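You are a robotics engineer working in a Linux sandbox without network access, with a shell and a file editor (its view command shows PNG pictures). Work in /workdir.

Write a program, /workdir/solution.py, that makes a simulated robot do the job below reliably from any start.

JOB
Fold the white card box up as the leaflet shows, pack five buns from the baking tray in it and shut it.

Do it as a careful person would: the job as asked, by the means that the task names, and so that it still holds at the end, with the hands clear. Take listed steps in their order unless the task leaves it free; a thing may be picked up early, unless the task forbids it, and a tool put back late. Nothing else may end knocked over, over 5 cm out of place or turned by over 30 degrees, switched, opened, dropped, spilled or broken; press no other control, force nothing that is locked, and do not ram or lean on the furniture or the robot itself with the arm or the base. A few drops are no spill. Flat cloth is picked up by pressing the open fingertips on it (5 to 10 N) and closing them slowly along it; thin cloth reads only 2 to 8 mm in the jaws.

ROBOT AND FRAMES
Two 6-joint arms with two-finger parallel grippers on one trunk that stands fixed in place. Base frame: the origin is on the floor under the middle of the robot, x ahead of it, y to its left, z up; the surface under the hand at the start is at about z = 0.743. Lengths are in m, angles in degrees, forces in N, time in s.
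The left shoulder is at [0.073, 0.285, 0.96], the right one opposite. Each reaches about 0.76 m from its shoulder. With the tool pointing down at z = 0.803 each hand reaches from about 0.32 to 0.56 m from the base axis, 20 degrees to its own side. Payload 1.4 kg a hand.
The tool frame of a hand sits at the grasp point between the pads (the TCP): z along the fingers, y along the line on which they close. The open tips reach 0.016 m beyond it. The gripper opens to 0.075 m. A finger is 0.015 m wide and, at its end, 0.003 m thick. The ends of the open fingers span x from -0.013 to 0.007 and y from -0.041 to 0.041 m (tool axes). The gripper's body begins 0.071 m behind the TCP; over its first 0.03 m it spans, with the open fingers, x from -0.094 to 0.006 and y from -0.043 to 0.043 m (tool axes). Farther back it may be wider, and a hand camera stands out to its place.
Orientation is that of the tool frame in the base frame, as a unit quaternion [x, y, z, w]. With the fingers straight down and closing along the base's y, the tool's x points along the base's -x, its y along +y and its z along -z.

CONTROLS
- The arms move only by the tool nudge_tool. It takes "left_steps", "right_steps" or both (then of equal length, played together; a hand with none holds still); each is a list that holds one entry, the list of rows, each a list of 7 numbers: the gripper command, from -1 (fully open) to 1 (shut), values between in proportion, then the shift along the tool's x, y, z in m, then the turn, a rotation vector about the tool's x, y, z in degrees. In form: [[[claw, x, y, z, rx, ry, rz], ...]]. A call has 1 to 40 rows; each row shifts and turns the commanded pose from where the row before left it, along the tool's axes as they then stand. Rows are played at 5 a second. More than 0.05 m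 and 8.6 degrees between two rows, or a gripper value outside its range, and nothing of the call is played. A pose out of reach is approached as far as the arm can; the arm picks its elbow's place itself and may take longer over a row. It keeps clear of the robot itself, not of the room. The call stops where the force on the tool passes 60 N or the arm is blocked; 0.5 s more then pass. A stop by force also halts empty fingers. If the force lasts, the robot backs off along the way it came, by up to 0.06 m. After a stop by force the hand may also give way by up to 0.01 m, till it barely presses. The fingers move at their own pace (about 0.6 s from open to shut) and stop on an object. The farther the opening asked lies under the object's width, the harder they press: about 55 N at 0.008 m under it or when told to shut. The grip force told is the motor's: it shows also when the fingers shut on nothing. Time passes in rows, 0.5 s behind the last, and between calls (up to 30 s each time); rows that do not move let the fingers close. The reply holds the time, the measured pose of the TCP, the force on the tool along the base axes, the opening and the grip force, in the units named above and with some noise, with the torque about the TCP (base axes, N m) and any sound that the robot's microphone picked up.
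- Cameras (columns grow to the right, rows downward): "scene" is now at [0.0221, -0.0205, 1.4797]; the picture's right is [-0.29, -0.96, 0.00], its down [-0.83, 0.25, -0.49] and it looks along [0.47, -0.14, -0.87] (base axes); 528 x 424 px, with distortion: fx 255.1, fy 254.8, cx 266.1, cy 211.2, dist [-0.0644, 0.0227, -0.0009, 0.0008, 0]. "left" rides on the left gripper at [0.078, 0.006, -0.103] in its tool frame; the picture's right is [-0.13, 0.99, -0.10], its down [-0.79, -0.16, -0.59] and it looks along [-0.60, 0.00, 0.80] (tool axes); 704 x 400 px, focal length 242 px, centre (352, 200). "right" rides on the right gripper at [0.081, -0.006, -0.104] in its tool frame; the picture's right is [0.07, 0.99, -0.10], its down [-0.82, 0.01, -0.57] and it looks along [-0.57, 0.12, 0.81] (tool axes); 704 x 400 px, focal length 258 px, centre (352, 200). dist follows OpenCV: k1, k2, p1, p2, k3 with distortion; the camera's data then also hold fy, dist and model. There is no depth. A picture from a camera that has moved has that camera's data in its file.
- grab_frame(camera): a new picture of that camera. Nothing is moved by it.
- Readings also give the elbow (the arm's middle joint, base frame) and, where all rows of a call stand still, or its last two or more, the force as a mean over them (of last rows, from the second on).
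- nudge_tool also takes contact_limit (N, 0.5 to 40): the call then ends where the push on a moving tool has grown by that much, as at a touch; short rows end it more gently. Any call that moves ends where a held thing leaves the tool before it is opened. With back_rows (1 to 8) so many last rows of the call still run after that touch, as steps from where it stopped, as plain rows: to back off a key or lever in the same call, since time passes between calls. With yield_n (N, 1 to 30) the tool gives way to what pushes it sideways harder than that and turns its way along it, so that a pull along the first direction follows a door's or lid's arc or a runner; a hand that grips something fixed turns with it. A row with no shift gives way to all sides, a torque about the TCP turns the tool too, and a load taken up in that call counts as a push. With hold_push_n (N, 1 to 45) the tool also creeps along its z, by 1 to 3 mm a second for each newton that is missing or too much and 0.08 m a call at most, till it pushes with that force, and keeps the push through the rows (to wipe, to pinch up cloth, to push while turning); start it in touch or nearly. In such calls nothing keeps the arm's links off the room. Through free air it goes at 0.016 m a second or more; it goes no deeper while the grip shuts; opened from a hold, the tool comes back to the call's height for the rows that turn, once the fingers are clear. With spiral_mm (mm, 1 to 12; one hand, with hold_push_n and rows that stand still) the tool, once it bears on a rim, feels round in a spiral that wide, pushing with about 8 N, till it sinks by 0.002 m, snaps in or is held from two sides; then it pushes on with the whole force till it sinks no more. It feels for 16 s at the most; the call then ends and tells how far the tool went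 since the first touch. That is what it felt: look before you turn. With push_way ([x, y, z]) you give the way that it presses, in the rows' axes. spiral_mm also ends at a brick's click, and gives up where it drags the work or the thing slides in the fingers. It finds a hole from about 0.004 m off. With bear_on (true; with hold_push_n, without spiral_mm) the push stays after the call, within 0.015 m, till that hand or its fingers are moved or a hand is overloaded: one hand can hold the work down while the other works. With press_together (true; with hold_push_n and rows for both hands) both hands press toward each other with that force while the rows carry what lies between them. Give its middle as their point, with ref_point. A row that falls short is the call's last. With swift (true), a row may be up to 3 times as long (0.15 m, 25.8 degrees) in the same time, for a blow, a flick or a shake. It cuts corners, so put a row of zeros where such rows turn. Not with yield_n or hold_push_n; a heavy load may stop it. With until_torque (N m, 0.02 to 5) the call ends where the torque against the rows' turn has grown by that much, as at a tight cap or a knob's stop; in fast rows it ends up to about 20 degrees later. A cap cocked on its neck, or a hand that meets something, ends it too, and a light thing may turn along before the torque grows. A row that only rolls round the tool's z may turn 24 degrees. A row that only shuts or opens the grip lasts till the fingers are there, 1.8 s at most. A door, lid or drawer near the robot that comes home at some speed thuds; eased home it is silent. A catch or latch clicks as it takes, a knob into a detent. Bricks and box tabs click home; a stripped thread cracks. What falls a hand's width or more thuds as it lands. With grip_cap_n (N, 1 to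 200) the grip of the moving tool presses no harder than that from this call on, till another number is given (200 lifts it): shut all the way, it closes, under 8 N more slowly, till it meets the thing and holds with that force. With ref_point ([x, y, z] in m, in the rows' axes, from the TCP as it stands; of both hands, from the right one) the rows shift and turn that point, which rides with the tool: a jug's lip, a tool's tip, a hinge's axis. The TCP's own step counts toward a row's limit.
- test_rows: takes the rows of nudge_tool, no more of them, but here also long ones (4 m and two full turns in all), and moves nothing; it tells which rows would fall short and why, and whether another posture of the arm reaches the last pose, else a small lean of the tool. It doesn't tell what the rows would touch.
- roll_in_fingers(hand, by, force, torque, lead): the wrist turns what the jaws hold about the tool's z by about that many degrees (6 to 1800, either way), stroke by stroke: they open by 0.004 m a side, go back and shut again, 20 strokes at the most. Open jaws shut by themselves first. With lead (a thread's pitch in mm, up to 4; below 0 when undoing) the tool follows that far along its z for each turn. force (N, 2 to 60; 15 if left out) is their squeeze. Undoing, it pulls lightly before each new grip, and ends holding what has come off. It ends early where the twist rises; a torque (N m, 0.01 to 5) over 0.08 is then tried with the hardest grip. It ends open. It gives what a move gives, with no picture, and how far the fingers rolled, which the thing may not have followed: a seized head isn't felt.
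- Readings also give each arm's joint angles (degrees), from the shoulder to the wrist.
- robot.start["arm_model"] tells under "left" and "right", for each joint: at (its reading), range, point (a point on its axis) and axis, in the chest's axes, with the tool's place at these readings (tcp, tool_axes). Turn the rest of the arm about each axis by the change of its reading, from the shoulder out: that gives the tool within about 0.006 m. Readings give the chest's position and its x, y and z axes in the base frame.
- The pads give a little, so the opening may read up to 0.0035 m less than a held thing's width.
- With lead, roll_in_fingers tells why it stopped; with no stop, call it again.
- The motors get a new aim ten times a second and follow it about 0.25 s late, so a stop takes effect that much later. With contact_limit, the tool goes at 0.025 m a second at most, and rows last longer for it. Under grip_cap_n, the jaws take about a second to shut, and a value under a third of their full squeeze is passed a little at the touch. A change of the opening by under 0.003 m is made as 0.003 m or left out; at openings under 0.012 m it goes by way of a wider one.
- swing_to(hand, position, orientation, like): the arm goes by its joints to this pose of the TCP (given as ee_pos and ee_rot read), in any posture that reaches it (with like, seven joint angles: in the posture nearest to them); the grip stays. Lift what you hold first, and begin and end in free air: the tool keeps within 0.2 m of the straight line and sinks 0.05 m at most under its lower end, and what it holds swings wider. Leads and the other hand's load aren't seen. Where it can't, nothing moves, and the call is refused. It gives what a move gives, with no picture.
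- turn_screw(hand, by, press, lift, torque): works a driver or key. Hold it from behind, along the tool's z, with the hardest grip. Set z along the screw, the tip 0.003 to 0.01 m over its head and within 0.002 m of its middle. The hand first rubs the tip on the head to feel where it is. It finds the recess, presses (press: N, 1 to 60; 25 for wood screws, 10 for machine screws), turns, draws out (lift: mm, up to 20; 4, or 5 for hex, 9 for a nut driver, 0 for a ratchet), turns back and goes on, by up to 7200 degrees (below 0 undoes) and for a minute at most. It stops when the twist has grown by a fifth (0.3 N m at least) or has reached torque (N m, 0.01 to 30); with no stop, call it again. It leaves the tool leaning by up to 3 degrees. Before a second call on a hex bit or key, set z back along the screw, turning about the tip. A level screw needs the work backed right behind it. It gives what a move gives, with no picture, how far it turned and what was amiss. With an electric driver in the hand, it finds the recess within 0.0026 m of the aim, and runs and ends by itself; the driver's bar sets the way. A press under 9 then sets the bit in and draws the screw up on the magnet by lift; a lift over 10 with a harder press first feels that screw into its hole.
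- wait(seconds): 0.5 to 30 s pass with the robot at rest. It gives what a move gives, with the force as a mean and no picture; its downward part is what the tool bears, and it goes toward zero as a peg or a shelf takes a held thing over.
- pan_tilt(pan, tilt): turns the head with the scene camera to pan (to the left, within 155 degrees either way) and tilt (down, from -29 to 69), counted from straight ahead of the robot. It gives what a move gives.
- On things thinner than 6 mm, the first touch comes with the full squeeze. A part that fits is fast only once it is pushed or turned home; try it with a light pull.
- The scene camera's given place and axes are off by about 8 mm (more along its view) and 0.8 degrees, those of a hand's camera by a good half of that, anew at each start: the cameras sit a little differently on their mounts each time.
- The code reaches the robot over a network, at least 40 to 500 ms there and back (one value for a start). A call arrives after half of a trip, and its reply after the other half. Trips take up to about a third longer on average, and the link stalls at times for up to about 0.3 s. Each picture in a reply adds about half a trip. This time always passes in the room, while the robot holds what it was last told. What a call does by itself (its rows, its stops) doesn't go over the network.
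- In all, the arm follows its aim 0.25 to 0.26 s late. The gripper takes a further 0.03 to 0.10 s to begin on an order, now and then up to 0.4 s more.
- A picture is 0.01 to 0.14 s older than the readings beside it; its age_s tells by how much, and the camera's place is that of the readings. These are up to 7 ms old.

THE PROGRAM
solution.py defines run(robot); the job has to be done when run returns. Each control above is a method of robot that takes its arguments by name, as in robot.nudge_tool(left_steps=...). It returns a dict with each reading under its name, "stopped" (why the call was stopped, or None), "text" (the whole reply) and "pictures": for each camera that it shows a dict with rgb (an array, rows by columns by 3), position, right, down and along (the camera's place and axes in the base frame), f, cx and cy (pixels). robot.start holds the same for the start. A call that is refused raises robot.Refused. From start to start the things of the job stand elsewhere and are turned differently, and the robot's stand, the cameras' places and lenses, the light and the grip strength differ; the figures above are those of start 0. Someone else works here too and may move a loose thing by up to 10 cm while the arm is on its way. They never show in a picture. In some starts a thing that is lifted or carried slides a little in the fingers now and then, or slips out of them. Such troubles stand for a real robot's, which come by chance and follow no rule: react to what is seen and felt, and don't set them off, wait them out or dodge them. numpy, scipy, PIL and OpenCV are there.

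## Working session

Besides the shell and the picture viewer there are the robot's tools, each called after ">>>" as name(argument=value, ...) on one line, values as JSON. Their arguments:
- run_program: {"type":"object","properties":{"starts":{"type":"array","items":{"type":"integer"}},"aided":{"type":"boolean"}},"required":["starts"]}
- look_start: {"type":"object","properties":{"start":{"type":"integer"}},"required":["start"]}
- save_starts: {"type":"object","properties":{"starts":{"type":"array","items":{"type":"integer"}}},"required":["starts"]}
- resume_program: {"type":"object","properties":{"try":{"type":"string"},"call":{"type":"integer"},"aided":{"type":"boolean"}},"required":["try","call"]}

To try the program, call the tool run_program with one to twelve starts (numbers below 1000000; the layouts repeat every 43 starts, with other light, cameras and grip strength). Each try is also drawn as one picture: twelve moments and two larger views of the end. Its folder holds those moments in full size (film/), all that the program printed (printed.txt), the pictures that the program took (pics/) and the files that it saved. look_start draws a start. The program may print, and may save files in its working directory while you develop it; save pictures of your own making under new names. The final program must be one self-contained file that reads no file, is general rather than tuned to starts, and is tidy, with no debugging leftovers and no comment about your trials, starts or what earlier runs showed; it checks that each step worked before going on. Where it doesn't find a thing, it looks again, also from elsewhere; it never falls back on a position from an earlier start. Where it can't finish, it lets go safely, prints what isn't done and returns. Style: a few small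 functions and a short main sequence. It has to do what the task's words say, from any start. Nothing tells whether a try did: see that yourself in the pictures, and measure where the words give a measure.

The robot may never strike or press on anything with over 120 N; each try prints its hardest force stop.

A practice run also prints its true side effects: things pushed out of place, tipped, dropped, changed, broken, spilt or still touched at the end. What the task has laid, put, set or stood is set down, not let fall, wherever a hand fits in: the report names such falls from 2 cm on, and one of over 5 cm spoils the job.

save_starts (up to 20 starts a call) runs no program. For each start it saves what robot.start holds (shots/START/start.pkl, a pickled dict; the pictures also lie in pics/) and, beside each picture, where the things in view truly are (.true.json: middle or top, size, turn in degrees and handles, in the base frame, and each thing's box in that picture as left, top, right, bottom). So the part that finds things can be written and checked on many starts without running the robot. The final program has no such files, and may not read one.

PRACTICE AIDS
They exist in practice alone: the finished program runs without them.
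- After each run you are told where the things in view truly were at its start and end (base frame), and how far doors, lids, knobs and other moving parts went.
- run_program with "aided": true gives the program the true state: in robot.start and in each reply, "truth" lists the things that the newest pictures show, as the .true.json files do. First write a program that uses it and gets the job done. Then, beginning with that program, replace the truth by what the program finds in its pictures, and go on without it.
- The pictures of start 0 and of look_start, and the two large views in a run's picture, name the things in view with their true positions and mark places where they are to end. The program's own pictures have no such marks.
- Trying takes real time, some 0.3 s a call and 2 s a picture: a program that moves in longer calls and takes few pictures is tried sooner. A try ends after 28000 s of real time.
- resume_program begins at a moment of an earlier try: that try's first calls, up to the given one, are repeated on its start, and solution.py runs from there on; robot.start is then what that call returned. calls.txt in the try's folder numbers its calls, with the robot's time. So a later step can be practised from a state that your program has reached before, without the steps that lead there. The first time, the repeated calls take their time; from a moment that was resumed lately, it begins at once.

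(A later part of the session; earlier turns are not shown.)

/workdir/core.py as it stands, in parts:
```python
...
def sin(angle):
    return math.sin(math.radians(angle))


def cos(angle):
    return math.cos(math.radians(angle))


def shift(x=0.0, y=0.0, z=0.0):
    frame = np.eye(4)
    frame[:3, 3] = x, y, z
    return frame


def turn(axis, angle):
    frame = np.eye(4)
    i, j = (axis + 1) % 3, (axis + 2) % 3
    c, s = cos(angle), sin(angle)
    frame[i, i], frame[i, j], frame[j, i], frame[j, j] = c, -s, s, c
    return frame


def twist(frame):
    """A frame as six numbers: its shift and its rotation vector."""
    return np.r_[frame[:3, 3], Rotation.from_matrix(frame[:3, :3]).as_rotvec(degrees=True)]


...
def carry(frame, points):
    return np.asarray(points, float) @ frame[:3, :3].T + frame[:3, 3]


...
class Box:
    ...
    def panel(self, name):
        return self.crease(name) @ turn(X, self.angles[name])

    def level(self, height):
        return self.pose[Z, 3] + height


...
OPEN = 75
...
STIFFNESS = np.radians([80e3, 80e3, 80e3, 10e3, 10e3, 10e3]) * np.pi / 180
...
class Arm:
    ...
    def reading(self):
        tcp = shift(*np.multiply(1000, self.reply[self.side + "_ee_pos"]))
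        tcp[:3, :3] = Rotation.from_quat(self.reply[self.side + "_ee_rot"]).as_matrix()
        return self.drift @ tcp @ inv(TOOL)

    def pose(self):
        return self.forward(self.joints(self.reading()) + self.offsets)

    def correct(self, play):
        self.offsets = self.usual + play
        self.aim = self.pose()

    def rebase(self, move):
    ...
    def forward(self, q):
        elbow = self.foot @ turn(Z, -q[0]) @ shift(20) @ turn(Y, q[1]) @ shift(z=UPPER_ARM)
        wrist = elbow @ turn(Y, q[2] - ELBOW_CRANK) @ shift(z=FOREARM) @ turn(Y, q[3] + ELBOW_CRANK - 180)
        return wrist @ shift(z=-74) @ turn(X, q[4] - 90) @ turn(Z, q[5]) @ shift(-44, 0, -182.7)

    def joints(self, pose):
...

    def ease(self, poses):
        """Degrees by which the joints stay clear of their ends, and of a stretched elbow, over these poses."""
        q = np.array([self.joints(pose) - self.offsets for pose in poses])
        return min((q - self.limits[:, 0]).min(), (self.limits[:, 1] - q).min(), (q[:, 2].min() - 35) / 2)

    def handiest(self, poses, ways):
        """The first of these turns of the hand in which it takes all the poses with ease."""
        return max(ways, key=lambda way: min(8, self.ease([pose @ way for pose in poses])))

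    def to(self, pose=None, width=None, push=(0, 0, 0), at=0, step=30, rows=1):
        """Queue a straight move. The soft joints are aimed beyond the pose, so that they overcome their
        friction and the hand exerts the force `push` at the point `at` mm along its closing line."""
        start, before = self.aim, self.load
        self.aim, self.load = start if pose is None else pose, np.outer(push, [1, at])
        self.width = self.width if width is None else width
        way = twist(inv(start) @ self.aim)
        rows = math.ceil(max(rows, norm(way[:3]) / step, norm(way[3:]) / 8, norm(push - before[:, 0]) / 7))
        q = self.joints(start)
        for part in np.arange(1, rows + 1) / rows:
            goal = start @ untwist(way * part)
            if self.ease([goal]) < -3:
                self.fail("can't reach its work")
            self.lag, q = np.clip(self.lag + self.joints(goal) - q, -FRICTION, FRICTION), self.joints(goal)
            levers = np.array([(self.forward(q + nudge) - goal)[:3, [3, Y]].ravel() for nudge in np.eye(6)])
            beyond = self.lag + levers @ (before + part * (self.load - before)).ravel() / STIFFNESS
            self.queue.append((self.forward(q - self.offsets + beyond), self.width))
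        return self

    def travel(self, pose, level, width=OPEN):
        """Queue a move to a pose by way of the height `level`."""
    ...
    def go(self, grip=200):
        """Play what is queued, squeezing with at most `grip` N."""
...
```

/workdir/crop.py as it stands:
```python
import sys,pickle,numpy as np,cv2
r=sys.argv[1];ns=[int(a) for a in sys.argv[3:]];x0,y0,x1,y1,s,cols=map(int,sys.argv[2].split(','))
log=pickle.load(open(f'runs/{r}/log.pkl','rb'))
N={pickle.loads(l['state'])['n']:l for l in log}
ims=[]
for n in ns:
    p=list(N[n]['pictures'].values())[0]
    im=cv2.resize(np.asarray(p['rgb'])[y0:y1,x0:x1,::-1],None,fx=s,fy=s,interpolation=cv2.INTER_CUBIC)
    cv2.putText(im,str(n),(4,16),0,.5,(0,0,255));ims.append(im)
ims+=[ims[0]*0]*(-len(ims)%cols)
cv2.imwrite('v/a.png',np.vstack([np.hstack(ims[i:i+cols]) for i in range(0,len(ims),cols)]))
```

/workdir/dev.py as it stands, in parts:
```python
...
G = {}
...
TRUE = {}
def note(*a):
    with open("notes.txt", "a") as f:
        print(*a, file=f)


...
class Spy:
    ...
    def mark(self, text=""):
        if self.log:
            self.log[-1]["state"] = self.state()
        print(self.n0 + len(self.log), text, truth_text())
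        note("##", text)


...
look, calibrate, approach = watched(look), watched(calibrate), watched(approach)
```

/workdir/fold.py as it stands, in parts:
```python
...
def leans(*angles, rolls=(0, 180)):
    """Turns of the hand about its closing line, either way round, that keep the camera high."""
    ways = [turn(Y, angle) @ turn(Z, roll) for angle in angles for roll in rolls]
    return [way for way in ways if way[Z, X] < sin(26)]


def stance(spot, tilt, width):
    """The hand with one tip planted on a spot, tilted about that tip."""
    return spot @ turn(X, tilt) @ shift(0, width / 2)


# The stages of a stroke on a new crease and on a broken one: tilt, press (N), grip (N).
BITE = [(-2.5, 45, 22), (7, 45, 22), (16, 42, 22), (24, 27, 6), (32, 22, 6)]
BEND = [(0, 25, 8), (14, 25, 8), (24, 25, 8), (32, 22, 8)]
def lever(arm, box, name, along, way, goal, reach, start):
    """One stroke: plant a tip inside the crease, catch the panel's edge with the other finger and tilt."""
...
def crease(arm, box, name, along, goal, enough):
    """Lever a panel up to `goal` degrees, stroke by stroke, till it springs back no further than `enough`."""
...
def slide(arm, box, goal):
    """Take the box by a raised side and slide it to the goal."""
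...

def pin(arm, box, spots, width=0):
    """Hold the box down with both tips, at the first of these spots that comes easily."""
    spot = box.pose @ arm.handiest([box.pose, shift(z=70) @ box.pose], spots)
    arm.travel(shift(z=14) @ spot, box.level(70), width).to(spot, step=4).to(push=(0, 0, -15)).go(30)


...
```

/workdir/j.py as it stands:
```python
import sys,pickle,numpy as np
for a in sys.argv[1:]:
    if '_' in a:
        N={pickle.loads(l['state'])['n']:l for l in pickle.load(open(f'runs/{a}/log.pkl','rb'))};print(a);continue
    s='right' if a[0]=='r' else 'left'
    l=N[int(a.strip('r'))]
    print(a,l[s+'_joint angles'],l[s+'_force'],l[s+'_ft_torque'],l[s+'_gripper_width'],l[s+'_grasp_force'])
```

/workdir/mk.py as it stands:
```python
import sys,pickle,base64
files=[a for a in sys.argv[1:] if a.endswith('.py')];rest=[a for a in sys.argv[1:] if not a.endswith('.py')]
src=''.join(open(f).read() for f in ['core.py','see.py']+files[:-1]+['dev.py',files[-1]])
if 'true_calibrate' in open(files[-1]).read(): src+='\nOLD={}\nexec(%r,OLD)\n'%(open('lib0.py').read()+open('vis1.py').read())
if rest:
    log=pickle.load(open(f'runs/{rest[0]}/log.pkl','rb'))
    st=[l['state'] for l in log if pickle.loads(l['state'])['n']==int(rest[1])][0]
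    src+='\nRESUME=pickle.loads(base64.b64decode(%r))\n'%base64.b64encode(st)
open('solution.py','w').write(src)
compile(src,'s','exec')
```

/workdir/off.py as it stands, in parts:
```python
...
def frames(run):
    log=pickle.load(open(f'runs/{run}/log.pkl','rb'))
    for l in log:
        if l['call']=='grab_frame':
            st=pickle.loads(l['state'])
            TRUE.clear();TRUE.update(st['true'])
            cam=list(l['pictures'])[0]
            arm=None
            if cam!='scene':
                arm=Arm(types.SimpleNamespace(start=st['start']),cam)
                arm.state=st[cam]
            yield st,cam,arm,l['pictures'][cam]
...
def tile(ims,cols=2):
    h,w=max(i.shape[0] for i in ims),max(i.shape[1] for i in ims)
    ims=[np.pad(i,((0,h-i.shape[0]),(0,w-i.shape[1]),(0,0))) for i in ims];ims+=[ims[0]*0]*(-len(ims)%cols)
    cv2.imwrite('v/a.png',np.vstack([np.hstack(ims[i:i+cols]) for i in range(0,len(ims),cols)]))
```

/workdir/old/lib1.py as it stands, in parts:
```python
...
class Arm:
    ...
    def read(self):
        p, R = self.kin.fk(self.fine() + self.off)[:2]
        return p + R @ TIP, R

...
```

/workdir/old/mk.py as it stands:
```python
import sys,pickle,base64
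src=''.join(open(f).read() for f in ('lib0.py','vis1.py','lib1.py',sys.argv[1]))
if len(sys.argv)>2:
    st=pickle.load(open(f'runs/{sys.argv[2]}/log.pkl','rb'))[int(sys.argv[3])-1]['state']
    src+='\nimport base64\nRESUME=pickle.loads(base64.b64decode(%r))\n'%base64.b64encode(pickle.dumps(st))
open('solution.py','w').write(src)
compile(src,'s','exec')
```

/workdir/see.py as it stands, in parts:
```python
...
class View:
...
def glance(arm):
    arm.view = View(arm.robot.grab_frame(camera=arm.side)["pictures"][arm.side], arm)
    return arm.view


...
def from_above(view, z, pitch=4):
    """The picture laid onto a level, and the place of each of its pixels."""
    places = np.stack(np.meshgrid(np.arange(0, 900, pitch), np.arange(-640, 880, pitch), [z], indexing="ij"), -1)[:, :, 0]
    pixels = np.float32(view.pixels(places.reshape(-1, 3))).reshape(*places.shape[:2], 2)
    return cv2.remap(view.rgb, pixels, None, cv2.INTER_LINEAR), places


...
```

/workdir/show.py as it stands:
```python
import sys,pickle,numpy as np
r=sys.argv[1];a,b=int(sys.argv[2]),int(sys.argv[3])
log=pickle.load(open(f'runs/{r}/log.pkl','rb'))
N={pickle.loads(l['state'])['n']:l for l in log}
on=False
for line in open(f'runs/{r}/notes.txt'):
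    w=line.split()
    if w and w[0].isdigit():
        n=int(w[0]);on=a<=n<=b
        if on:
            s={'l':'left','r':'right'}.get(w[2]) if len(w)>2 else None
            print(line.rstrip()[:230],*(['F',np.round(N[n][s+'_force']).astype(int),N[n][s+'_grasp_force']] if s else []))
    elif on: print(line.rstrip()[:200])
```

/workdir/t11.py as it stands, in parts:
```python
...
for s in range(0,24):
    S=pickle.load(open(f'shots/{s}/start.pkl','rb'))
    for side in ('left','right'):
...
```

```bash
cd /workdir && python3 show.py 041_start7 265 447 | grep -v "look\|appr" | sed 's/.*\] w/w/; s/F \[.*\]//; s/|//' | cut -c1-50 | tr '\n' ';' | sed 's/  */ /g; s/w 75.0\/75 0.[01];//g'; echo; python3 show.py 041_start7 447 470 | cut -c1-330; grep "^45[0-9] .*stopp\|^46. .*stopp" runs/041_start7/notes.txt; python3 j.py 041_start7 449 452 454 456 458 460
```

```text
w 66.9/40 9.9;w 63.3/40 fl36 10.8;w 58.9/40 fl52 8.4;w 52.2/40 417 255 733 -3 fl62 5.0;w 49.5/40 417 253 733 -3 fl59 6.3;w 74.5/75 fl31 0.1;w 74.5/75 0.0;w 74.5/75 0.1;w 74.7/75 0.1;w 67.4/40 fl32 11.6;w 60.0/40 fl57 8.7;w 52.7/40 fl75 7.6;w 39.3/40 fl100 0.1;w 39.1/40 fl101 0.0;w 75.0/75 fl56 0.0;w 58.0/13 0.0;w 39.6/13 fl80 0.2;w 22.3/13 fl116 6.2;w 13.1/13 420 252 733 -3 fl139 0.1;w 13.1/13 0.0;w 75.0/75 fl78 0.1;w 51.1/13 0.1;w 33.4/13 fl109 2.6;w 18.2/13 fl157 0.5;w 12.2/13 420 253 733 -3 fl137 stopped in row 3 (;w 12.4/13 419 250 733 -3 fl159 3.2;w 75.0/75 fl93 0.0;## lid flap;w 64.6/52 418 250 733 -3 12.2;w 60.5/52 418 249 733 -3 Lw14 20.0;w 58.9/52 Lw28 18.2;w 40.5/40 Lw11 0.0;w 40.0/40 0.2;w 40.0/40 0.1;w 64.6/52 417 249 733 -3 13.0;w 60.5/52 Lw25 19.1;w 58.0/52 Lw40 20.6;w 53.1/40 Lw52 11.5;w 46.7/40 Lw60 7.1;w 46.5/40 Lw61 6.5;w 75.0/75 Lw32 0.1;w 74.7/75 0.0;w 60.7/12 6.2;w 55.0/12 Lw56 10.9;w 48.8/12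 Lw76 5.2;w 33.4/12 Lw104 0.7;w 14.0/12 Lw142 4.9;w 75.0/75 Lw81 0.1;w 51.1/13 0.7;w 28.3/13 Lw111 6.4;w 17.5/13 Lw151 3.8;w 12.9/13 Lw114 stopped in row 3 (left hand): the;w 12.2/13 Lw148 0.0;w 75.0/75 419 250 733 -3 Lw86 0.0;w 74.7/75 0.0;w 70.8/13 9.3;w 49.9/13 Lw94 0.1;w 30.6/13 Lw151 0.5;w 11.5/13 Lw171 0.1;w 11.3/13 Lw170 0.0;w 75.0/75 Lw100 0.1;## left lid wing;
449 650s l [ 87 258  80] err [-11  12  55   1  -7  17] w 75.0/75 | F [1 0 0] 0.0
451 652s l [112 251  22] err [14  5 -3  1 -4  1] w 75.0/75 | F [0 0 1] 0.1
    approach 0.77 pose err [ 2.3 -4.1  0.6 -0.4] RF 75/79 LB 86/81 iw 2/-2 off [-0.   0.  -0.  -0.2 -0.9  0. ]
454 656s l [109 248 -14] err [ 11   2 -14  -1  -1   1] w 75.0/75 | F [-3  1 45] 0.3
456 657s l [100 249 -14] err [  6   2 -14  -1   0   2] w 56.8/52 | F [-10  -2  46] 10.7
458 658s l [ 96 249  -8] err [  7   2 -13   0   0   2] w 52.2/52 | F [ 2  0 42] 0.1
460 660s l [102 259  14] err [16 12  6  5 -2  2] w 52.4/52 | 419 251 733 -3 stops so far: 1 stopped in row 3 (left hand): the arm was blocked (hand on something outside); the commanded pose is now the measured one F [-3 -1  3] 0.0
460 660s l [102 259  14] err [16 12  6  5 -2  2] w 52.4/52 | 419 251 733 -3 stops so far: 1 stopped in row 3 (left hand): the arm was blocked (hand on something outside); the commanded pose is now the measured one
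041_start7
449 [-14.6, 53.8, 0.0, 63.6, 58.3, 101.8, -91.4] [1.0, -0.3, -0.2] [-0.02, 0.02, 0.0] 0.075 0.0
452 [-13.2, 61.4, 0.0, 62.8, 51.8, 102.0, -106.5] [-0.1, -0.3, 1.1] [-0.01, 0.02, 0.03] 0.075 0.1
454 [-12.4, 68.9, 0.0, 55.9, 55.4, 101.9, -105.5] [-2.7, 1.2, 44.7] [-0.09, 1.6, -0.15] 0.075 0.3
456 [-12.7, 67.6, 0.0, 58.4, 55.0, 102.0, -105.3] [-9.8, -2.2, 45.8] [-0.07, 0.14, -0.5] 0.0568 10.7
458 [-13.4, 56.9, 0.0, 79.9, 34.7, 100.4, -105.3] [2.0, -0.5, 42.5] [0.08, 1.06, 0.09] 0.0522 0.1
460 [-13.6, 49.1, 0.0, 94.7, 15.7, 102.3, -106.3] [-3.3, -1.4, 2.9] [0.1, -0.05, -0.02] 0.0524 0.0
```

```bash
cd /workdir && cat > t12.py <<'E'
exec(open('off.py').read())
import glob
out=[]
for f in sorted(glob.glob('runs/0[234]*/log.pkl')):
    prev=None
    for l in pickle.load(open(f,'rb')):
        if l['call']!='nudge_tool' or 'state' not in l: continue
        st=pickle.loads(l['state'])
        arm=Arm(types.SimpleNamespace(start=st['start']),'left');arm.__dict__.update(st['left'])
        if np.shape(arm.load)!=(3,2): continue
        q=arm.joints(arm.aim);goal=arm.aim
        levers = np.array([(arm.forward(q + nudge) - goal)[:3, [3, Y]].ravel() for nudge in np.eye(6)])
        b=levers@arm.load.ravel()/STIFFNESS
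        d=(arm.forward(q+b)-goal)[:3,3]
        out.append((norm(d),f[5:15],st['n'],d,b,(l['stopped'] or '')[:60]))
out.sort(key=lambda o:-o[0])
for o in out[:12]: print(*o)
for o in out[12:]:
    if o[-1] and 'held' not in o[-1]: print(*o)
E
python3 t12.py
```

```text
242.0250239361517 041_start7 460 [-183.5  -97.4 -124.2] [  0.   13.6   7.8  15.9 -15.    4. ] stopped in row 3 (left hand): the arm was blocked (hand on s
220.90172418457834 041_start7 458 [-144.9  -97.5 -135.2] [  0.   14.5   7.7   6.6 -19.1   2.7] 
194.11173597558533 041_start7 456 [ -85.5  -89.9 -149.3] [  0.   14.5   6.8  -5.2 -21.9   1. ] 
193.27187612414815 041_start7 454 [ -80.3  -89.4 -151.4] [ -0.   14.5   6.7  -6.3 -22.2   1.2] 
178.21203593206744 041_start7 252 [-108.8  -86.9 -111.2] [-0.  13.   7.   5.2 -5.7  1.6] 
173.3095733560102 033_start8 28 [ -67.8   44.3 -153.2] [  0.   14.7   6.6 -10.6  13.    0.5] stopped in row 8 (left hand): the force on the tool passed i
167.16403097564006 041_start7 250 [ -97.4  -65.9 -118.8] [ 0.  14.   7.1 -0.5 -0.1 -0.1] 
163.05750592576715 040_start7 211 [ -70.8  -87.9 -117.7] [ -0.   12.9   6.4  -1.9 -15.7   4.6] 
155.62983691172636 041_start7 370 [-133.4  -63.6  -48.7] [-0.  11.1  6.5  9.2  9.4 -2.2] 
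155.55674807612144 041_start7 348 [-133.6  -63.2  -48.4] [-0.  11.1  6.5  9.3  9.3 -2.2] 
154.89509149394488 040_start7 209 [ -65.3  -79.1 -116. ] [  0.   12.9   6.3  -3.6 -12.9   3.9] 
152.7884102559575 041_start7 372 [-129.7  -62.4  -51.2] [-0.  11.1  6.5  8.5  8.7 -2. ] 
```

```bash
cd /workdir && cat > top.py <<'E'
exec(open('off.py').read())
import json
ims=[]
for s in range(43):
    S=pickle.load(open(f'shots/{s}/start.pkl','rb'))
    im,pl=from_above(View(S['pictures']['scene']),742)
    im=np.ascontiguousarray(im[25:190,30:340][::-1,::-1,::-1])
    P=lambda x,y:(int(309-((y+640)/4-30)),int(164-(x/4-25)))
    cv2.rectangle(im,P(410-95,230-200),P(410+95,230+370),(0,255,0),1)
    im=cv2.resize(im,None,fx=.85,fy=.85,interpolation=cv2.INTER_AREA)
    cv2.putText(im,str(s),(2,14),0,.5,(0,255,255),2);ims.append(im)
tile(ims,6)
E
python3 top.py
```

```text
(no output)
```

View /workdir/v/a.png

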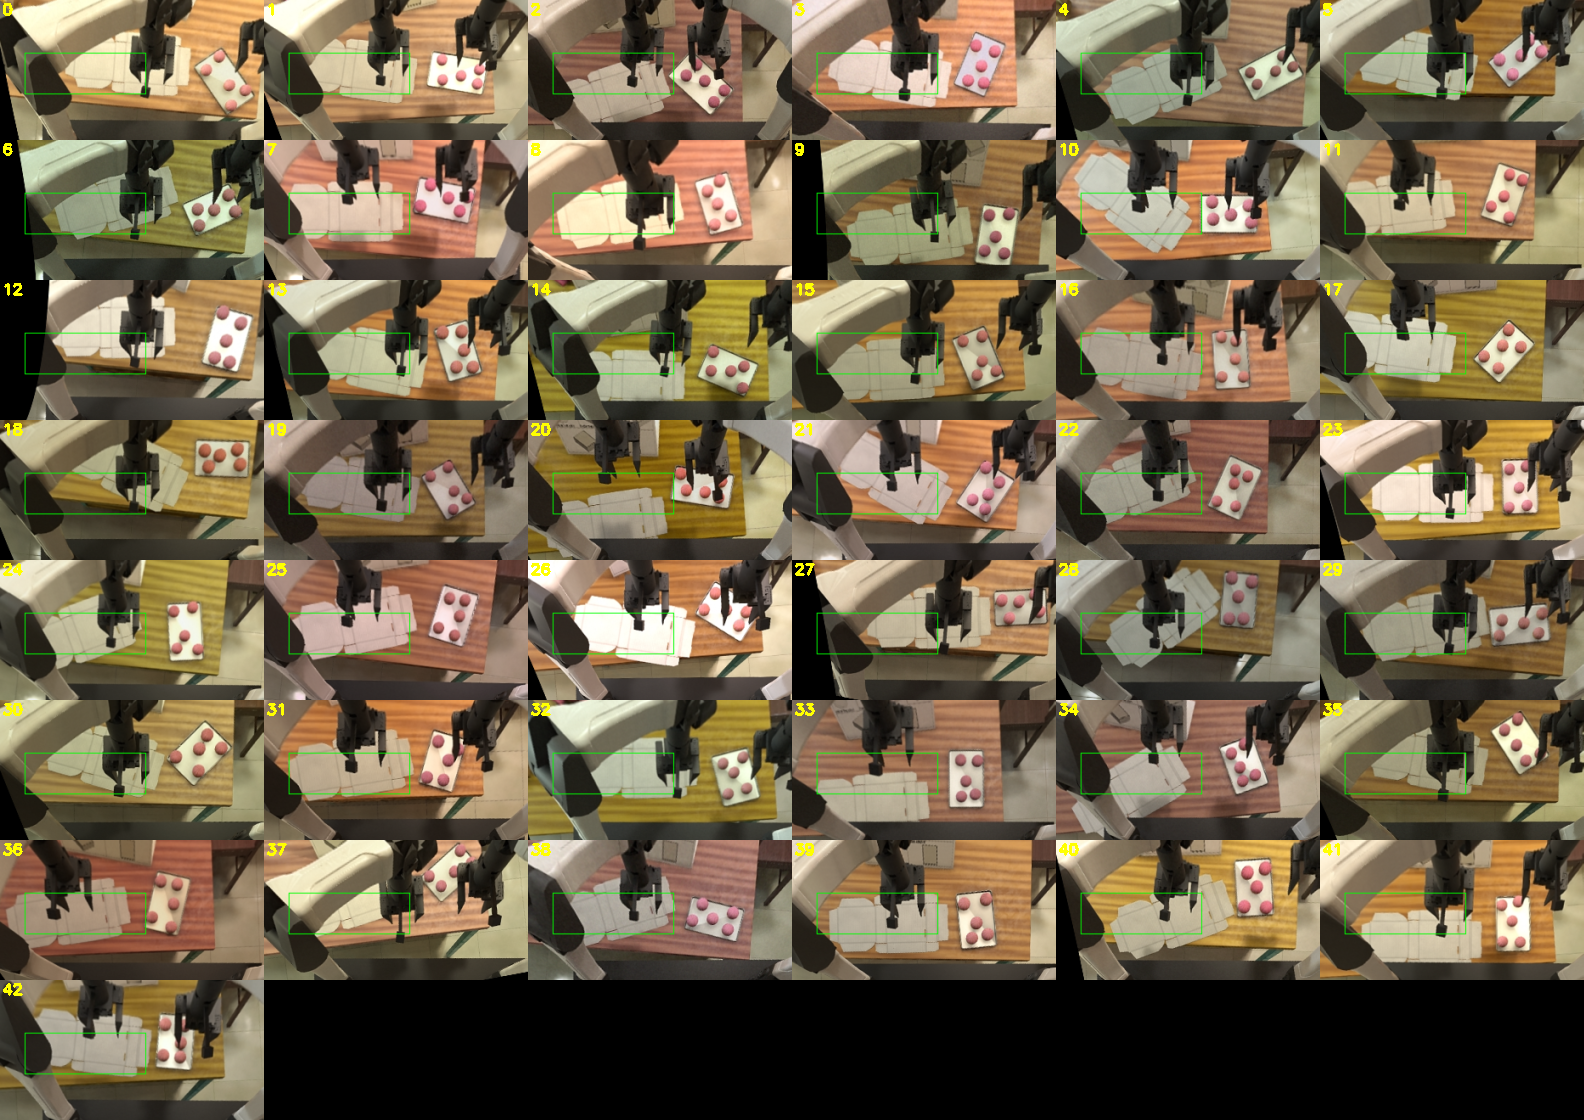

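```bash
cd /workdir && python3 - <<'E'
s=open('core.py').read()
s=s.replace('''        self.offsets = self.usual + play
        self.aim = self.pose()
''','''        self.offsets = self.usual + play
        self.aim, self.sent = self.pose(), self.forward(self.joints(self.reading()) + self.lag)
''')
s=s.replace('''            beyond = self.lag + levers @ (before + part * (self.load - before)).ravel() / STIFFNESS
            self.queue.append((self.forward(q - self.offsets + beyond), self.width))
''','''            beyond = levers @ (before + part * (self.load - before)).ravel() / STIFFNESS
            beyond /= max(1, norm(beyond @ levers[:, ::2]) / 165)
            self.queue.append((self.forward(q - self.offsets + self.lag + beyond), self.width))
''')
open('core.py','w').write(s)
s=open('fold.py').read()
s=s.replace("(24, 27, 6), (32, 22, 6)]","(24, 30, 13), (32, 22, 9)]")
open('fold.py','w').write(s)
E
cat > e17.py <<'E'


def main(robot, L, R):
    box = G["box"]
    spot = box.crease("wall top") @ shift(0, -25, 1.5)
    way = L.handiest([stance(spot, -3, OPEN), stance(spot, 0, OPEN) @ shift(z=80), stance(spot, 32, OPEN), stance(spot, 32, 20)], leans(0, 10, -10, 20, -20)) @ turn(Y, -6) @ shift(-15)
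    for _ in range(5):
        _, y, z = carry(inv(box.crease("wall top")) @ box.panel("inner wall"), [0, 45.7, 0])
        lever(L, box, "wall top", 0, way, 165, math.hypot(y, z), math.degrees(math.atan2(z, y)))
        for n in ("wall top", "inner wall"):
            box.angles[n] = TRUE[n]["now"]
        look(L, box, ["inner wall"])
        robot.mark("inner")
        if box.angles["wall top"] + box.angles["inner wall"] > 85:
            break
E
python3 mk.py fold.py e17.py 039_start7 137
```

```text
(no output)
```

>>> resume_program(try="039_start7", call=137, aided=true)

```text
start 7: the program ran to its end; ended at 423 s after 106 calls; force stops 0; side effects: none; picture: runs/042_start7/film.png
truly, at the start (base frame, m): white card box middle [0.414, 0.245, 0.733], turned -1.0 degrees; bun middle [0.472, -0.262, 0.748], turned 77.0 degrees; white card box inside top [0.414, 0.246, 0.734], turned -1.0 degrees; bun middle [0.467, -0.172, 0.748], turned -101.0 degrees; bun middle [0.406, -0.224, 0.748], turned 42.0 degrees; bun middle [0.528, -0.089, 0.748], turned -33.0 degrees; bun middle [0.431, -0.041, 0.748], turned 81.0 degrees; white card box front wall middle [0.412, 0.123, 0.733], turned to -0.0 degrees (shut 90.0, open 0.0); white card box left front ear middle [0.296, 0.124, 0.733], turned to -0.0 degrees (shut 90.0, open 0.0); white card box wall top middle [0.412, 0.096, 0.733], turned to -0.0 degrees (shut 90.0, open 0.0); baking tray middle [0.461, -0.153, 0.736], turned -12.0 degrees; white card box inner wall middle [0.412, 0.068, 0.733], turned to 0.0 degrees (shut 90.0, open 0.0); white card box left side middle [0.297, 0.246, 0.733], turned to 0.0 degrees (shut 90.0, open 0.0); white card box right front ear middle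 [0.528, 0.121, 0.733], turned to -0.0 degrees (shut 90.0, open 0.0); white card box right side middle [0.53, 0.243, 0.733], turned to 0.0 degrees (shut 90.0, open 0.0); white card box back wall middle [0.415, 0.366, 0.733], turned to -0.0 degrees (shut 90.0, open 0.0)
truly, at the end (base frame, m): white card box middle [0.409, 0.234, 0.733], turned -1.0 degrees; bun middle [0.472, -0.262, 0.748], turned 77.0 degrees; white card box inside top [0.409, 0.236, 0.734], turned -1.0 degrees; bun middle [0.467, -0.172, 0.748], turned -101.0 degrees; bun middle [0.406, -0.224, 0.748], turned 42.0 degrees; bun middle [0.528, -0.089, 0.748], turned -33.0 degrees; bun middle [0.431, -0.041, 0.748], turned 81.0 degrees; white card box left front ear middle [0.333, 0.139, 0.766], turned to 83.6 degrees (shut 90.0, open 0.0); white card box inner wall middle [0.406, 0.082, 0.764], turned to 82.1 degrees (shut 90.0, open 0.0); white card box wall top middle [0.406, 0.085, 0.739], turned to 1.3 degrees (shut 90.0, open 0.0); white card box front wall middle [0.406, 0.113, 0.736], turned to 7.3 degrees (shut 90.0, open 0.0); white card box left side middle [0.309, 0.236, 0.756], turned to 67.9 degrees (shut 90.0, open 0.0); white card box right front ear middle [0.476, 0.133, 0.763], turned to 78.8 degrees (shut 90.0, open 0.0); white card box right side middle [0.507, 0.232, 0.757], turned to 76.3 degrees (shut 90.0, open 0.0); white card box left back ear middle [0.336, 0.333, 0.766], turned to 82.2 degrees (shut 90.0, open 0.0); white card box right back ear middle [0.482, 0.33, 0.763], turned to 81.5 degrees (shut 90.0, open 0.0)
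truly, parts that move: white card box front wall turns from 90 (shut) to 0 (open) degrees: -0 at the start, -1.1 to 30 on the way, 7.3 at the end; white card box left front ear turns from 90 (shut) to 0 (open) degrees: -0 at the start, -0 to 83.6 on the way, 83.6 at the end; white card box wall top turns from 90 (shut) to 0 (open) degrees: -0 at the start, -0 to 14.8 on the way, 1.3 at the end; white card box inner wall turns from 90 (shut) to 0 (open) degrees: 0 at the start, 0 to 144.4 on the way, 82.1 at the end; white card box left side turns from 90 (shut) to 0 (open) degrees: 0 at the start, 0 to 68 on the way, 67.9 at the end; white card box right front ear turns from 90 (shut) to 0 (open) degrees: -0 at the start, -0 to 78.8 on the way, 78.8 at the end; white card box right side turns from 90 (shut) to 0 (open) degrees: 0 at the start, 0 to 76.4 on the way, 76.3 at the end; white card box back wall turns from 90 (shut) to 0 (open) degrees: -0 at the start, -0 to 0.2 on the way, -0 at the end
161 inner box 409 234 733 -1 Ls68 Rs76 LF84 RF79 LB82 RB?82 iw15
183 inner box 409 234 733 -1 Ls68 Rs76 LF84 RF79 LB82 RB?82 iw27
203 inner box 409 234 733 -1 Ls68 Rs76 LF84 RF79 LB82 RB?82 iw39
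223 inner box 409 234 733 -1 Ls68 Rs76 LF84 RF79 LB82 RB?82 iw82
243 inner box 409 234 733 -1 Ls68 Rs76 LF84 RF79 LB82 RB82 fw7 iw82
```

```bash
cd /workdir && python3 show.py 042_start7 0 700 | grep -v "w 7[45].[0-9]/75 | F" | cut -c1-110
```

```text
141 317s l [ -18 -166   23] err [-3  2  0  0  0  0] w 75.0/75 | 409 234 733 -1 Ls68 Rs76 LF84 RF79 LB82 F [2 0
    approach 0.68 pose err [-1.   0.3  0.6 -0.3] RF 75/79 LB 86/82 off [ 0.   0.4  0.3 -0.4  1.1  0. ]
146 322s l [ -18 -163  -10] err [-3  2 -8  0  1  0] w 67.2/52 | F [ 2 -1 40] 17.9
148 323s l [ -18 -160   -5] err [-3  4 -9  1  1  0] w 66.7/52 | wt7 iw7 F [ 4 -3 38] 18.3
150 324s l [ -19 -157   -1] err [ -4   6 -10   2   1   0] w 65.5/52 | wt12 iw13 F [ 2 -2 36] 17.8
152 326s l [ -16 -156    8] err [-1  5 -5  1  1  0] w 63.7/52 | wt15 iw22 F [ 0 -1 25] 12.8
154 328s l [ -13 -155   13] err [ 2  4 -4  1  0  0] w 61.4/40 | iw34 F [ 2 -1 20] 7.2
156 329s l [ -13 -154   13] err [ 2  3 -4  1  0  0] w 61.4/40 | wt14 iw35 F [ 2 -2 19] 6.5
158 334s l [ -14 -168   17] err [ 1  0 -2  0  0  0] w 75.0/75 | iw15 F [0 0 0] 0.2
    look 0.56 pose err [-4.6 -0.6  0.6 -2.2] RF 75/79 LB 86/82 iw 7/15 off [ 0.   0.1  0.1  0.1 -0.1  0. ]
## inner
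    approach 0.50 pose err [-2.3  0.1  0.6 -0.4] RF 75/79 LB 86/82 iw 7/15 off [-0.   0.3  0.3 -0.1  0.4  0.1]
168 346s l [ -21 -164   -9] err [-6  0 -8  0  1  0] w 63.9/52 | iw16 F [ 1  1 40] 18.9
170 347s l [ -21 -160   -4] err [-6  2 -8  0  2  0] w 62.6/52 | wt3 iw27 F [ 1  0 40] 19.4
172 349s l [ -22 -160    0] err [-7  1 -9  0  1  0] w 58.7/52 | wt5 iw37 F [ 3 -1 36] 18.2
174 350s l [ -19 -158    8] err [-4  0 -4  0  1  0] w 55.9/52 | wt9 iw44 F [-1  0 26] 10.6
176 352s l [ -16 -156   12] err [-1 -1 -3  1  0  0] w 53.6/40 | wt11 iw51 F [ 1 -2 18] 6.3
178 353s l [ -16 -156   12] err [-1 -2 -2  1  0  0] w 53.6/40 | wt10 iw52 F [ 0 -2 19] 5.5
180 359s l [ -16 -170   20] err [-1 -2  1  0  1  0] w 75.0/75 | iw27 F [ 0  1 -1] 0.0
    look 0.56 pose err [-5.9 -1.   0.6 -1.9] RF 75/79 LB 86/82 iw 22/27 off [ 0.   0.1  0.1  0.1 -0.1 -0.1]
## inner
    approach 0.56 pose err [-2.4 -0.   0.6 -0.1] RF 75/79 LB 86/82 iw 22/27 off [ 0.   0.3  0.3 -0.2  0.6 -0. 
190 369s l [ -16 -161   -2] err [-1  0 -2  0  1  0] w 65.5/40 | iw28 F [-3  2 24] 14.9
192 371s l [ -16 -157    5] err [-1  2 -3  0  0  0] w 59.6/40 | wt5 iw44 F [ 1  0 21] 10.5
194 373s l [ -17 -153    9] err [-2  2 -4  0  0  0] w 55.0/40 | wt8 iw57 F [ 1  0 23] 6.4
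196 374s l [ -16 -150   11] err [-1  1 -3  0  0  0] w 49.2/40 | wt7 iw70 F [ 0 -1 18] 6.5
198 375s l [ -16 -150   11] err [-1 -1 -2  0  0  0] w 49.0/40 | wt6 iw72 F [ 0 -1 21] 5.5
200 381s l [ -16 -164   17] err [-1  1 -2  0  0  0] w 75.0/75 | iw39 F [ 2 -2 -2] 0.0
    look 0.74 pose err [-3.   2.3  0.6 -0.1] RF 75/79 LB 86/82 iw 34/39 off [ 0.   0.1  0.1  0.1  0.4 -0. ]
## inner
    approach 0.75 pose err [-1.3  2.   0.6  0.1] RF 75/79 LB 86/82 iw 34/39 off [ 0.   0.3  0.2  0.   0.8 -0. 
210 390s l [ -17 -154   -1] err [-2  2 -1  0  1  0] w 65.1/10 | iw44 F [-2  1 24] 10.7
212 391s l [ -17 -147    5] err [-2  8 -3  1  0 -1] w 52.9/10 | wt7 iw67 F [ 1  0 22] 0.9
214 393s l [ -18 -135    4] err [-3 12 -7  3  0  0] w 31.3/10 | wt12 iw98 F [ 0  0 24] 0.1
216 394s l [ -18 -129    2] err [-3  8 -6  2  1  0] w 16.3/10 | wt10 iw143 F [ 0  3 21] 5.6
218 395s l [ -18 -127    1] err [-3  3 -3  1  1  1] w 15.4/10 | wt9 iw144 F [ 0 -1 21] 11.7
220 401s l [ -16 -160   19] err [-1  0  0  0  1  0] w 75.0/75 | iw82 F [ 0 -1  0] 0.0
    look 0.77 pose err [-2.9  2.1  0.6 -0.1] RF 75/79 LB 86/82 off [-0.   0.1  0.1  0.2  0.3 -0. ]
## inner
    approach 0.68 pose err [-1.   1.   0.6  0.2] RF 75/79 LB 86/82 off [-0.   0.2  0.2 -0.1  0.6 -0. ]
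230 410s l [ -16 -134   -1] err [-1  3 -1  0  0  0] w 57.5/17 | F [ 2 -1 24] 0.6
232 411s l [ -16 -126    6] err [-1  6 -1  1  0  0] w 49.9/17 | fw12 wt5 iw90 F [ 0  0 26] 6.6
234 412s l [ -17 -123   10] err [-2  4 -1  1  0  0] w 49.7/17 | fw22 wt6 iw93 F [ 0  0 25] 5.3
236 414s l [ -16 -120   14] err [-1  5  0  0  0  0] w 48.8/17 | fw30 wt8 iw108 F [-1  0 24] 10.9
238 415s l [ -16 -120   14] err [-1  4  0  0  0  0] w 48.8/17 | F [ 0 -1 23] 10.2
240 421s l [ -16 -140   20] err [-1  1  0  0  0  0] w 74.5/75 | fw7 iw82 F [-3  3  0] 0.0
    look 0.74 pose err [-2.8  2.3  0.6 -0. ] RF 75/79 LB 86/82 fw 0/7 iw 86/82 off [ 0.   0.1  0.1  0.2  0.4 -
## inner
```

```bash
cd /workdir && python3 - <<'E'
s=open('core.py').read()
s=s.replace('''            levers = np.array([(self.forward(q + nudge) - goal)[:3, [3, Y]].ravel() for nudge in np.eye(6)])
            beyond = levers @ (before + part * (self.load - before)).ravel() / STIFFNESS
            beyond /= max(1, norm(beyond @ levers[:, ::2]) / 165)
''','''            levers = self.levers(q)
            beyond = np.tensordot(levers, before + part * (self.load - before)) / STIFFNESS
            beyond /= max(1, norm(beyond @ levers[..., 0]) / 165)
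''').replace('''    def ease(self''','''    def levers(self, q):
        """How a degree of each joint shifts the hand, and turns its closing line."""
        return (np.array([self.forward(q + nudge) for nudge in np.eye(6)]) - self.forward(q))[:, :3, [3, Y]]

    def needed_push(self, most):
        """The force that would bring the hand to its aim against what now holds it back."""
        levers = self.levers(self.joints(self.aim))[..., 0]
        push = self.load[:, 0] + np.linalg.solve(levers.T / STIFFNESS @ levers + np.eye(3), (self.aim - self.pose())[:3, 3])
        return push / max(1, norm(push) / most)

    def ease(self''')
open('core.py','w').write(s)
s=open('fold.py').read()
s=s.replace('def pin(arm, box, spots, width=0)','def pin(arm, box, spots, press=15)').replace('box.level(70), width).to(spot, step=4).to(push=(0, 0, -15))','box.level(70), 0).to(spot, step=4).to(push=(0, 0, -press))')
s+='''

def roll_front(arm, box):
    """Raise the front wall with the outer finger, and turn the inner wall down over the ears with the other."""
    start = box.angles["front wall"]
    path = [(-47 * cos(a) - 3 - 9 * max(0, sin(55 - a)), 47 * sin(a), 35, OPEN) for a in np.linspace(start, 90, 5)]
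    path += [(-3, 47, 35, OPEN), (-3, 47, 35, 36), (-3, 44, 22, 34), (-3, 40, 10, 32), (-3, 32, 5, 30), (-3, 25, 3, 26), (-3, 20, 0, 20), (-3, 18, 0, 14), (-2, 18, 0, 9), (-2, 18, 0, 9)]
    poses = [stance(box.pose @ shift(0, y - 96.5, z), tilt, width) for y, z, tilt, width in path]
    way = arm.handiest(poses, leans(0, -10, -20, -30))
    note("way", twist(way), arm.ease([p @ way for p in poses]))
    arm.travel(poses[0] @ shift(0, -10, 45) @ way, box.level(120)).to(poses[0] @ shift(0, -10) @ way).go()
    for pose, (*_, width) in zip(poses, path):
        arm.to(pose @ way, width if width > 10 else 0, arm.needed_push(20), rows=3).go(40)
        note("     push", arm.load[:, 0])
        glance(arm)
'''
open('fold.py','w').write(s)
E
cat > e17.py <<'E'


def main(robot, L, R):
    box = G["box"]
    spot = box.crease("front wall") @ shift(0, -15, 1.5)
    way = L.handiest([stance(spot, -3, OPEN), stance(spot, 0, OPEN) @ shift(z=80), stance(spot, 32, OPEN), stance(spot, 32, 20)], leans(0, 10, -10, 20, -20)) @ turn(Y, -6) @ shift(-15)
    for _ in range(3):
        lever(L, box, "front wall", 0, way, 90, 60 if _ == 0 else 56, min(29, box.angles["front wall"]))
        look(L, box, ["front wall"])
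        robot.mark("front")
        if box.angles["front wall"] > 25:
            break
    slide(L, box, shift(400, 200, box.level(0)) @ turn(Z, -8))
    robot.mark("slid")
    pin(L, box, [shift(0, 10, 1.5) @ turn(X, -28) @ way for way in leans(0, 10, -10)], 30)
    robot.mark("pinned")
    roll_front(R, box)
    robot.mark("rolled")
    R.to(width=25, rows=3).to(shift(z=60) @ R.aim).go()
    glance(R)
    robot.mark("off")
E
python3 mk.py fold.py e17.py 042_start7 223
```

```text
(no output)
```

>>> resume_program(try="042_start7", call=223, aided=true)

```text
start 7: the program ran to its end; ended at 521 s after 125 calls; force stops 0; side effects: bun box is still touched; picture: runs/043_start7/film.png
truly, at the start (base frame, m): white card box middle [0.414, 0.245, 0.733], turned -1.0 degrees; bun middle [0.472, -0.262, 0.748], turned 77.0 degrees; white card box inside top [0.414, 0.246, 0.734], turned -1.0 degrees; bun middle [0.467, -0.172, 0.748], turned -101.0 degrees; bun middle [0.406, -0.224, 0.748], turned 42.0 degrees; bun middle [0.528, -0.089, 0.748], turned -33.0 degrees; bun middle [0.431, -0.041, 0.748], turned 81.0 degrees; white card box front wall middle [0.412, 0.123, 0.733], turned to -0.0 degrees (shut 90.0, open 0.0); white card box left front ear middle [0.296, 0.124, 0.733], turned to -0.0 degrees (shut 90.0, open 0.0); white card box wall top middle [0.412, 0.096, 0.733], turned to -0.0 degrees (shut 90.0, open 0.0); baking tray middle [0.461, -0.153, 0.736], turned -12.0 degrees; white card box inner wall middle [0.412, 0.068, 0.733], turned to 0.0 degrees (shut 90.0, open 0.0); white card box left side middle [0.297, 0.246, 0.733], turned to 0.0 degrees (shut 90.0, open 0.0); white card box right front ear middle [0.528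, 0.121, 0.733], turned to -0.0 degrees (shut 90.0, open 0.0); white card box right side middle [0.53, 0.243, 0.733], turned to 0.0 degrees (shut 90.0, open 0.0); white card box back wall middle [0.415, 0.366, 0.733], turned to -0.0 degrees (shut 90.0, open 0.0)
truly, at the end (base frame, m): white card box middle [0.405, 0.204, 0.733], turned -6.0 degrees; bun middle [0.472, -0.262, 0.748], turned 77.0 degrees; white card box inside top [0.405, 0.206, 0.734], turned -6.0 degrees; bun middle [0.467, -0.172, 0.748], turned -101.0 degrees; bun middle [0.406, -0.224, 0.748], turned 42.0 degrees; bun middle [0.528, -0.089, 0.748], turned -33.0 degrees; bun middle [0.431, -0.041, 0.748], turned 81.0 degrees; white card box inner wall middle [0.394, 0.097, 0.794], turned to 82.9 degrees (shut 90.0, open 0.0); white card box wall top middle [0.392, 0.08, 0.776], turned to 1.4 degrees (shut 90.0, open 0.0); white card box front wall middle [0.393, 0.095, 0.753], turned to 56.5 degrees (shut 90.0, open 0.0); white card box left front ear middle [0.322, 0.116, 0.766], turned to 83.7 degrees (shut 90.0, open 0.0); white card box right front ear middle [0.466, 0.099, 0.765], turned to 78.8 degrees (shut 90.0, open 0.0); white card box right side middle [0.503, 0.194, 0.756], turned to 72.5 degrees (shut 90.0, open 0.0); white card box back wall middle [0.418, 0.325, 0.733], turned to 0.2 degrees (shut 90.0, open 0.0); white card box left side middle [0.305, 0.215, 0.755], turned to 68.1 degrees (shut 90.0, open 0.0); white card box right back ear middle [0.488, 0.294, 0.764], turned to 81.1 degrees (shut 90.0, open 0.0)
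truly, parts that move: white card box front wall turns from 90 (shut) to 0 (open) degrees: -0 at the start, -1.1 to 98.5 on the way, 56.5 at the end; white card box left front ear turns from 90 (shut) to 0 (open) degrees: -0 at the start, -0 to 126.3 on the way, 83.7 at the end; white card box wall top turns from 90 (shut) to 0 (open) degrees: -0 at the start, -1.1 to 14.8 on the way, 1.4 at the end; white card box inner wall turns from 90 (shut) to 0 (open) degrees: 0 at the start, 0 to 144.4 on the way, 82.9 at the end; white card box left side turns from 90 (shut) to 0 (open) degrees: 0 at the start, 0 to 77 on the way, 68.1 at the end; white card box right front ear turns from 90 (shut) to 0 (open) degrees: -0 at the start, -0 to 127.5 on the way, 78.8 at the end; white card box right side turns from 90 (shut) to 0 (open) degrees: 0 at the start, 0 to 76.4 on the way, 72.5 at the end; white card box back wall turns from 90 (shut) to 0 (open) degrees: -0 at the start, -0 to 0.2 on the way, 0.2 at the end
247 front box 409 234 733 -1 Ls68 Rs76 LF84 RF79 LB82 RB82 fw16 iw82
267 front box 410 239 733 -1 Ls68 Rs76 LF83 RF78 LB82 RB81 fw20 iw82
287 front box 410 240 733 -1 Ls68 Rs75 LF83 RF79 LB82 RB81 fw32 iw82
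294 slid box 405 204 733 -6 Ls68 Rs75 LF83 RF?79 LB82 RB81 fw?31 iw?82
296 pinned box 405 204 733 -6 Ls68 Rs75 LF83 RF?79 LB82 RB81 fw31 iw82
345 rolled box 405 204 733 -6 Ls75 Rs74 LF126 RF127 LB82 RB81 fw98 wt6 iw75
348 off box 405 204 733 -6 Ls68 Rs72 LF84 RF79 LB82 RB81 fw56 iw83
```

```bash
cd /workdir && python3 show.py 043_start7 0 700 | grep -v " l .*w 7[45].[0-9]/75 | F" | cut -c1-130
```

```text
227 405s l [ -14 -127   25] err [1 0 1 0 0 0] w 75.0/75 | 409 234 733 -1 Ls68 Rs76 LF84 RF79 LB82 RB82 iw82 F [ 1 -1  1] 0.1
    approach 0.69 pose err [-0.6  1.5  0.6 -0. ] RF 75/79 LB 86/82 off [-0.   0.2  0.2  0.   0.6 -0. ]
232 410s l [ -22 -120   -8] err [-8  3 -6  0  2  0] w 64.4/52 | wt2 iw93 F [-2  1 43] 19.3
234 412s l [ -23 -118   -3] err [-8  3 -7  1  1  0] w 63.7/52 | fw10 wt4 iw99 F [ 2 -1 40] 19.1
236 413s l [ -23 -116    2] err [-8  5 -7  1  1  0] w 63.0/52 | fw20 wt5 F [ 1 -1 37] 18.6
238 415s l [ -20 -114   10] err [-5  4 -3  1  1  0] w 62.3/52 | fw30 F [ 3 -1 28] 11.3
240 416s l [ -17 -113   15] err [-2  4 -2  1  0  0] w 61.4/40 | fw39 iw98 F [ 0 -2 21] 6.2
242 417s l [ -17 -113   15] err [-2  3 -1  1  0  0] w 61.4/40 | iw97 F [-1  0 22] 6.1
244 423s l [ -16 -127   20] err [-1  0  0  0  0  0] w 75.0/75 | fw16 iw82 F [ 0  0 -2] 0.2
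    look 0.81 pose err [-2.   1.2  0.6 -0.3] RF 75/79 LB 86/82 iw 80/82 off [ 0.   0.   0.   0.2  0.3 -0. ]
## front
    approach 0.80 pose err [-0.2  1.6  0.6 -0. ] RF 75/79 LB 86/82 iw 80/82 off [ 0.   0.1  0.1  0.1  0.5 -0. ]
254 432s l [ -17 -118    0] err [-3 -2  0  0  0  0] w 68.1/40 | F [ 2  0 26] 10.3
256 433s l [ -17 -116    8] err [-3  1  0  0  1  0] w 63.3/40 | fw34 wt2 iw83 F [-2  0 25] 13.4
258 435s l [ -18 -113   11] err [-3 -1 -2  0  0 -1] w 57.5/40 | 410 236 733 -1 RB81 fw44 iw84 F [ 1 -1 23] 7.6
260 437s l [ -17 -113   14] err [-2 -4 -1 -1  0 -1] w 51.3/40 | 410 239 733 -1 LF83 RF78 fw50 wt3 iw85 F [ 2 -2 20] 8.4
262 439s l [ -17 -112   14] err [-2 -6  0 -1  0 -1] w 50.8/40 | wt5 iw92 F [ 0 -1 24] 9.6
264 444s l [ -20 -124   15] err [-5 -3 -4  0  1  0] w 74.7/75 | fw20 iw82 F [ 0  0 -1] 0.1
    look 0.85 pose err [-2.3  1.   0.6 -0. ] RF 75/78 LB 86/82 iw 80/82 off [ 0.   0.   0.   0.1  0.3 -0. ]
## front
    approach 0.73 pose err [-0.5  1.3  0.6  0.3] RF 75/78 LB 86/82 iw 80/82 off [ 0.   0.2  0.1 -0.3  0.6 -0. ]
274 453s l [ -17 -117    0] err [-2 -2  0  0  1  0] w 67.9/40 | F [-2  1 26] 16.2
276 455s l [ -18 -112    6] err [-3  3 -2  0  1  0] w 65.3/40 | fw39 F [ 2  0 26] 5.4
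278 456s l [ -19 -110   11] err [-4  2 -3  0  0  0] w 61.0/40 | fw52 F [ 2  0 23] 10.1
280 458s l [ -17 -108   14] err [-2  0 -2  0  0 -1] w 56.8/40 | 410 240 733 -1 Rs75 RF80 fw60 F [ 1  0 23] 6.9
282 459s l [ -16 -107   14] err [-1 -1 -1  0  0 -1] w 56.8/40 | fw61 F [ 0 -1 23] 6.6
284 464s l [ -17 -122   18] err [-2 -3 -1  0  0  0] w 75.0/75 | RF79 fw32 F [ 1 -1 -1] 0.0
    look 0.76 pose err [-2.6  0.9  0.6 -0.2] RF 75/79 LB 86/82 iw 80/82 off [ 0.   0.   0.   0.1  0.3 -0. ]
## front
289 475s l [-98  -1  32] err [ 5 -1  2  0 -2  0] w 2.3/0 | 410 241 733 -1 Ls77 F [0 1 2] 30.3
291 479s l [-115  -29   77] err [ 2 -1  2  0  0  0] w 75.0/75 | 405 204 733 -6 Ls68 fw31 F [ 0  0 -1] 0.1
    look 0.77 pose err [-1.8  2.5  0.6 -0.2] RF 75/79 LB 86/82 fw 34/31 iw 80/82 off [ 0.   0.   0.   0.1  0.1 -0. ]
## slid
296 488s l [-1 12 -2] err [-1  2 -3  1  0 -1] w 0.0/0 | F [ 0  0 30] 29.6
## pinned
way [  0.    0.    0.  -46.6  -0.  173.9] 6.359989363705154
298 496s r [  83 -236  120] err [  83 -117   78    3    9  -23] w 75.0/75 | F [1 0 1] 0.1
300 499s r [  -1 -121   42] err [-1 -2  0  0  0  0] w 75.0/75 | F [-1 -2  1] 0.1
302 500s r [  -1 -114   45] err [-1 -3 -3  0  0  0] w 75.0/75 | F [ 0 -3  1] 0.0
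     push [ 0.6  0.5 -0.5]
305 502s r [   0 -111   47] err [  0 -10  -9  -2   0   0] w 75.0/75 | fw36 F [-2 -4  0] 0.0
     push [ 0.8  1.  -0.4]
308 503s r [  0 -96  61] err [ 0 -5 -2 -1  0  0] w 75.0/75 | fw57 F [-2 -2  1] 0.0
     push [1.  2.  0.1]
311 504s r [  0 -88  63] err [ 0 -8 -4 -2  0  0] w 75.0/75 | Rs74 fw65 F [-2 -5  0] 0.0
     push [ 1.4  2.7 -0.1]
314 506s r [ -1 -71  67] err [-1 -2 -1 -1  0  0] w 75.0/75 | Rs73 LF102 fw88 iw74 F [-5 -9  2] 0.7
     push [ 2.   4.  -0.4]
317 507s r [ -1 -70  68] err [-1 -1  0  0  0  0] w 75.0/75 | LF105 fw90 iw73 F [-3 -7  3] 0.1
     push [ 2.5  4.5 -0.7]
320 508s r [  2 -82  60] err [2 3 3 1 0 0] w 36.8/36 | Ls69 Rs72 LF113 fw96 iw70 F [-2 -3 -4] 4.4
     push [ 2.8  4.8 -0.9]
323 510s r [  3 -79  62] err [ 3  5 12  2 -1  0] w 33.6/34 | Ls71 Rs71 LF117 RF121 fw98 iw69 F [ -5 -10   4] 0.0
     push [ 2.2  4.3 -0.7]
326 511s r [  3 -74  65] err [ 3  9 22  2 -3  0] w 32.9/32 | Ls72 Rs70 LF119 wt4 iw68 F [ -7 -12   8] 0.1
     push [ 2.3  4.4 -2.4]
329 512s r [  5 -73  64] err [ 5 12 31  3 -4  0] w 29.4/30 | Rs71 LF120 RF122 wt5 F [-8 -8 12] 0.0
     push [ 3.4  4.6 -6. ]
332 514s r [  4 -71  61] err [ 4 16 36  4 -3  0] w 25.8/26 | Ls73 Rs72 LF122 RF124 wt7 F [ -9 -10  18] 0.2
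     push [  4.7   4.9 -11.1]
335 515s r [  3 -67  59] err [ 3 22 39  6 -3  0] w 19.1/20 | Rs73 LF123 RF125 wt8 iw69 F [-10  -9  26] 0.1
     push [  6.5   4.9 -17.1]
338 516s r [  4 -66  58] err [ 4 27 40  7 -4  0] w 14.5/14 | Ls74 LF124 RF126 wt9 iw70 F [-9 -3 25] 1.6
     push [  6.6   3.2 -18.6]
341 518s r [  5 -67  56] err [ 5 27 38  6 -5  0] w 0.0/0 | Rs74 LF126 RF127 wt6 iw74 F [-8 -1 24] 39.6
     push [  6.2   1.3 -19. ]
344 519s r [  4 -69  54] err [ 4 25 36  6 -4  0] w 0.0/0 | Ls75 iw75 F [-8 -2 24] 39.8
     push [  5.7  -0.2 -19.2]
## rolled
347 521s r [   3 -100   75] err [ 3 -6 -3 -2 -1  1] w 25.1/25 | Ls68 Rs72 LF84 RF79 fw56 iw83 F [ 0 -1 -2] 0.0
## off
```

```bash
cd /workdir && python3 crop.py 043_start7 0,0,704,330,1,2 303 312 318 321 330 348
```

```text
(no output)
```

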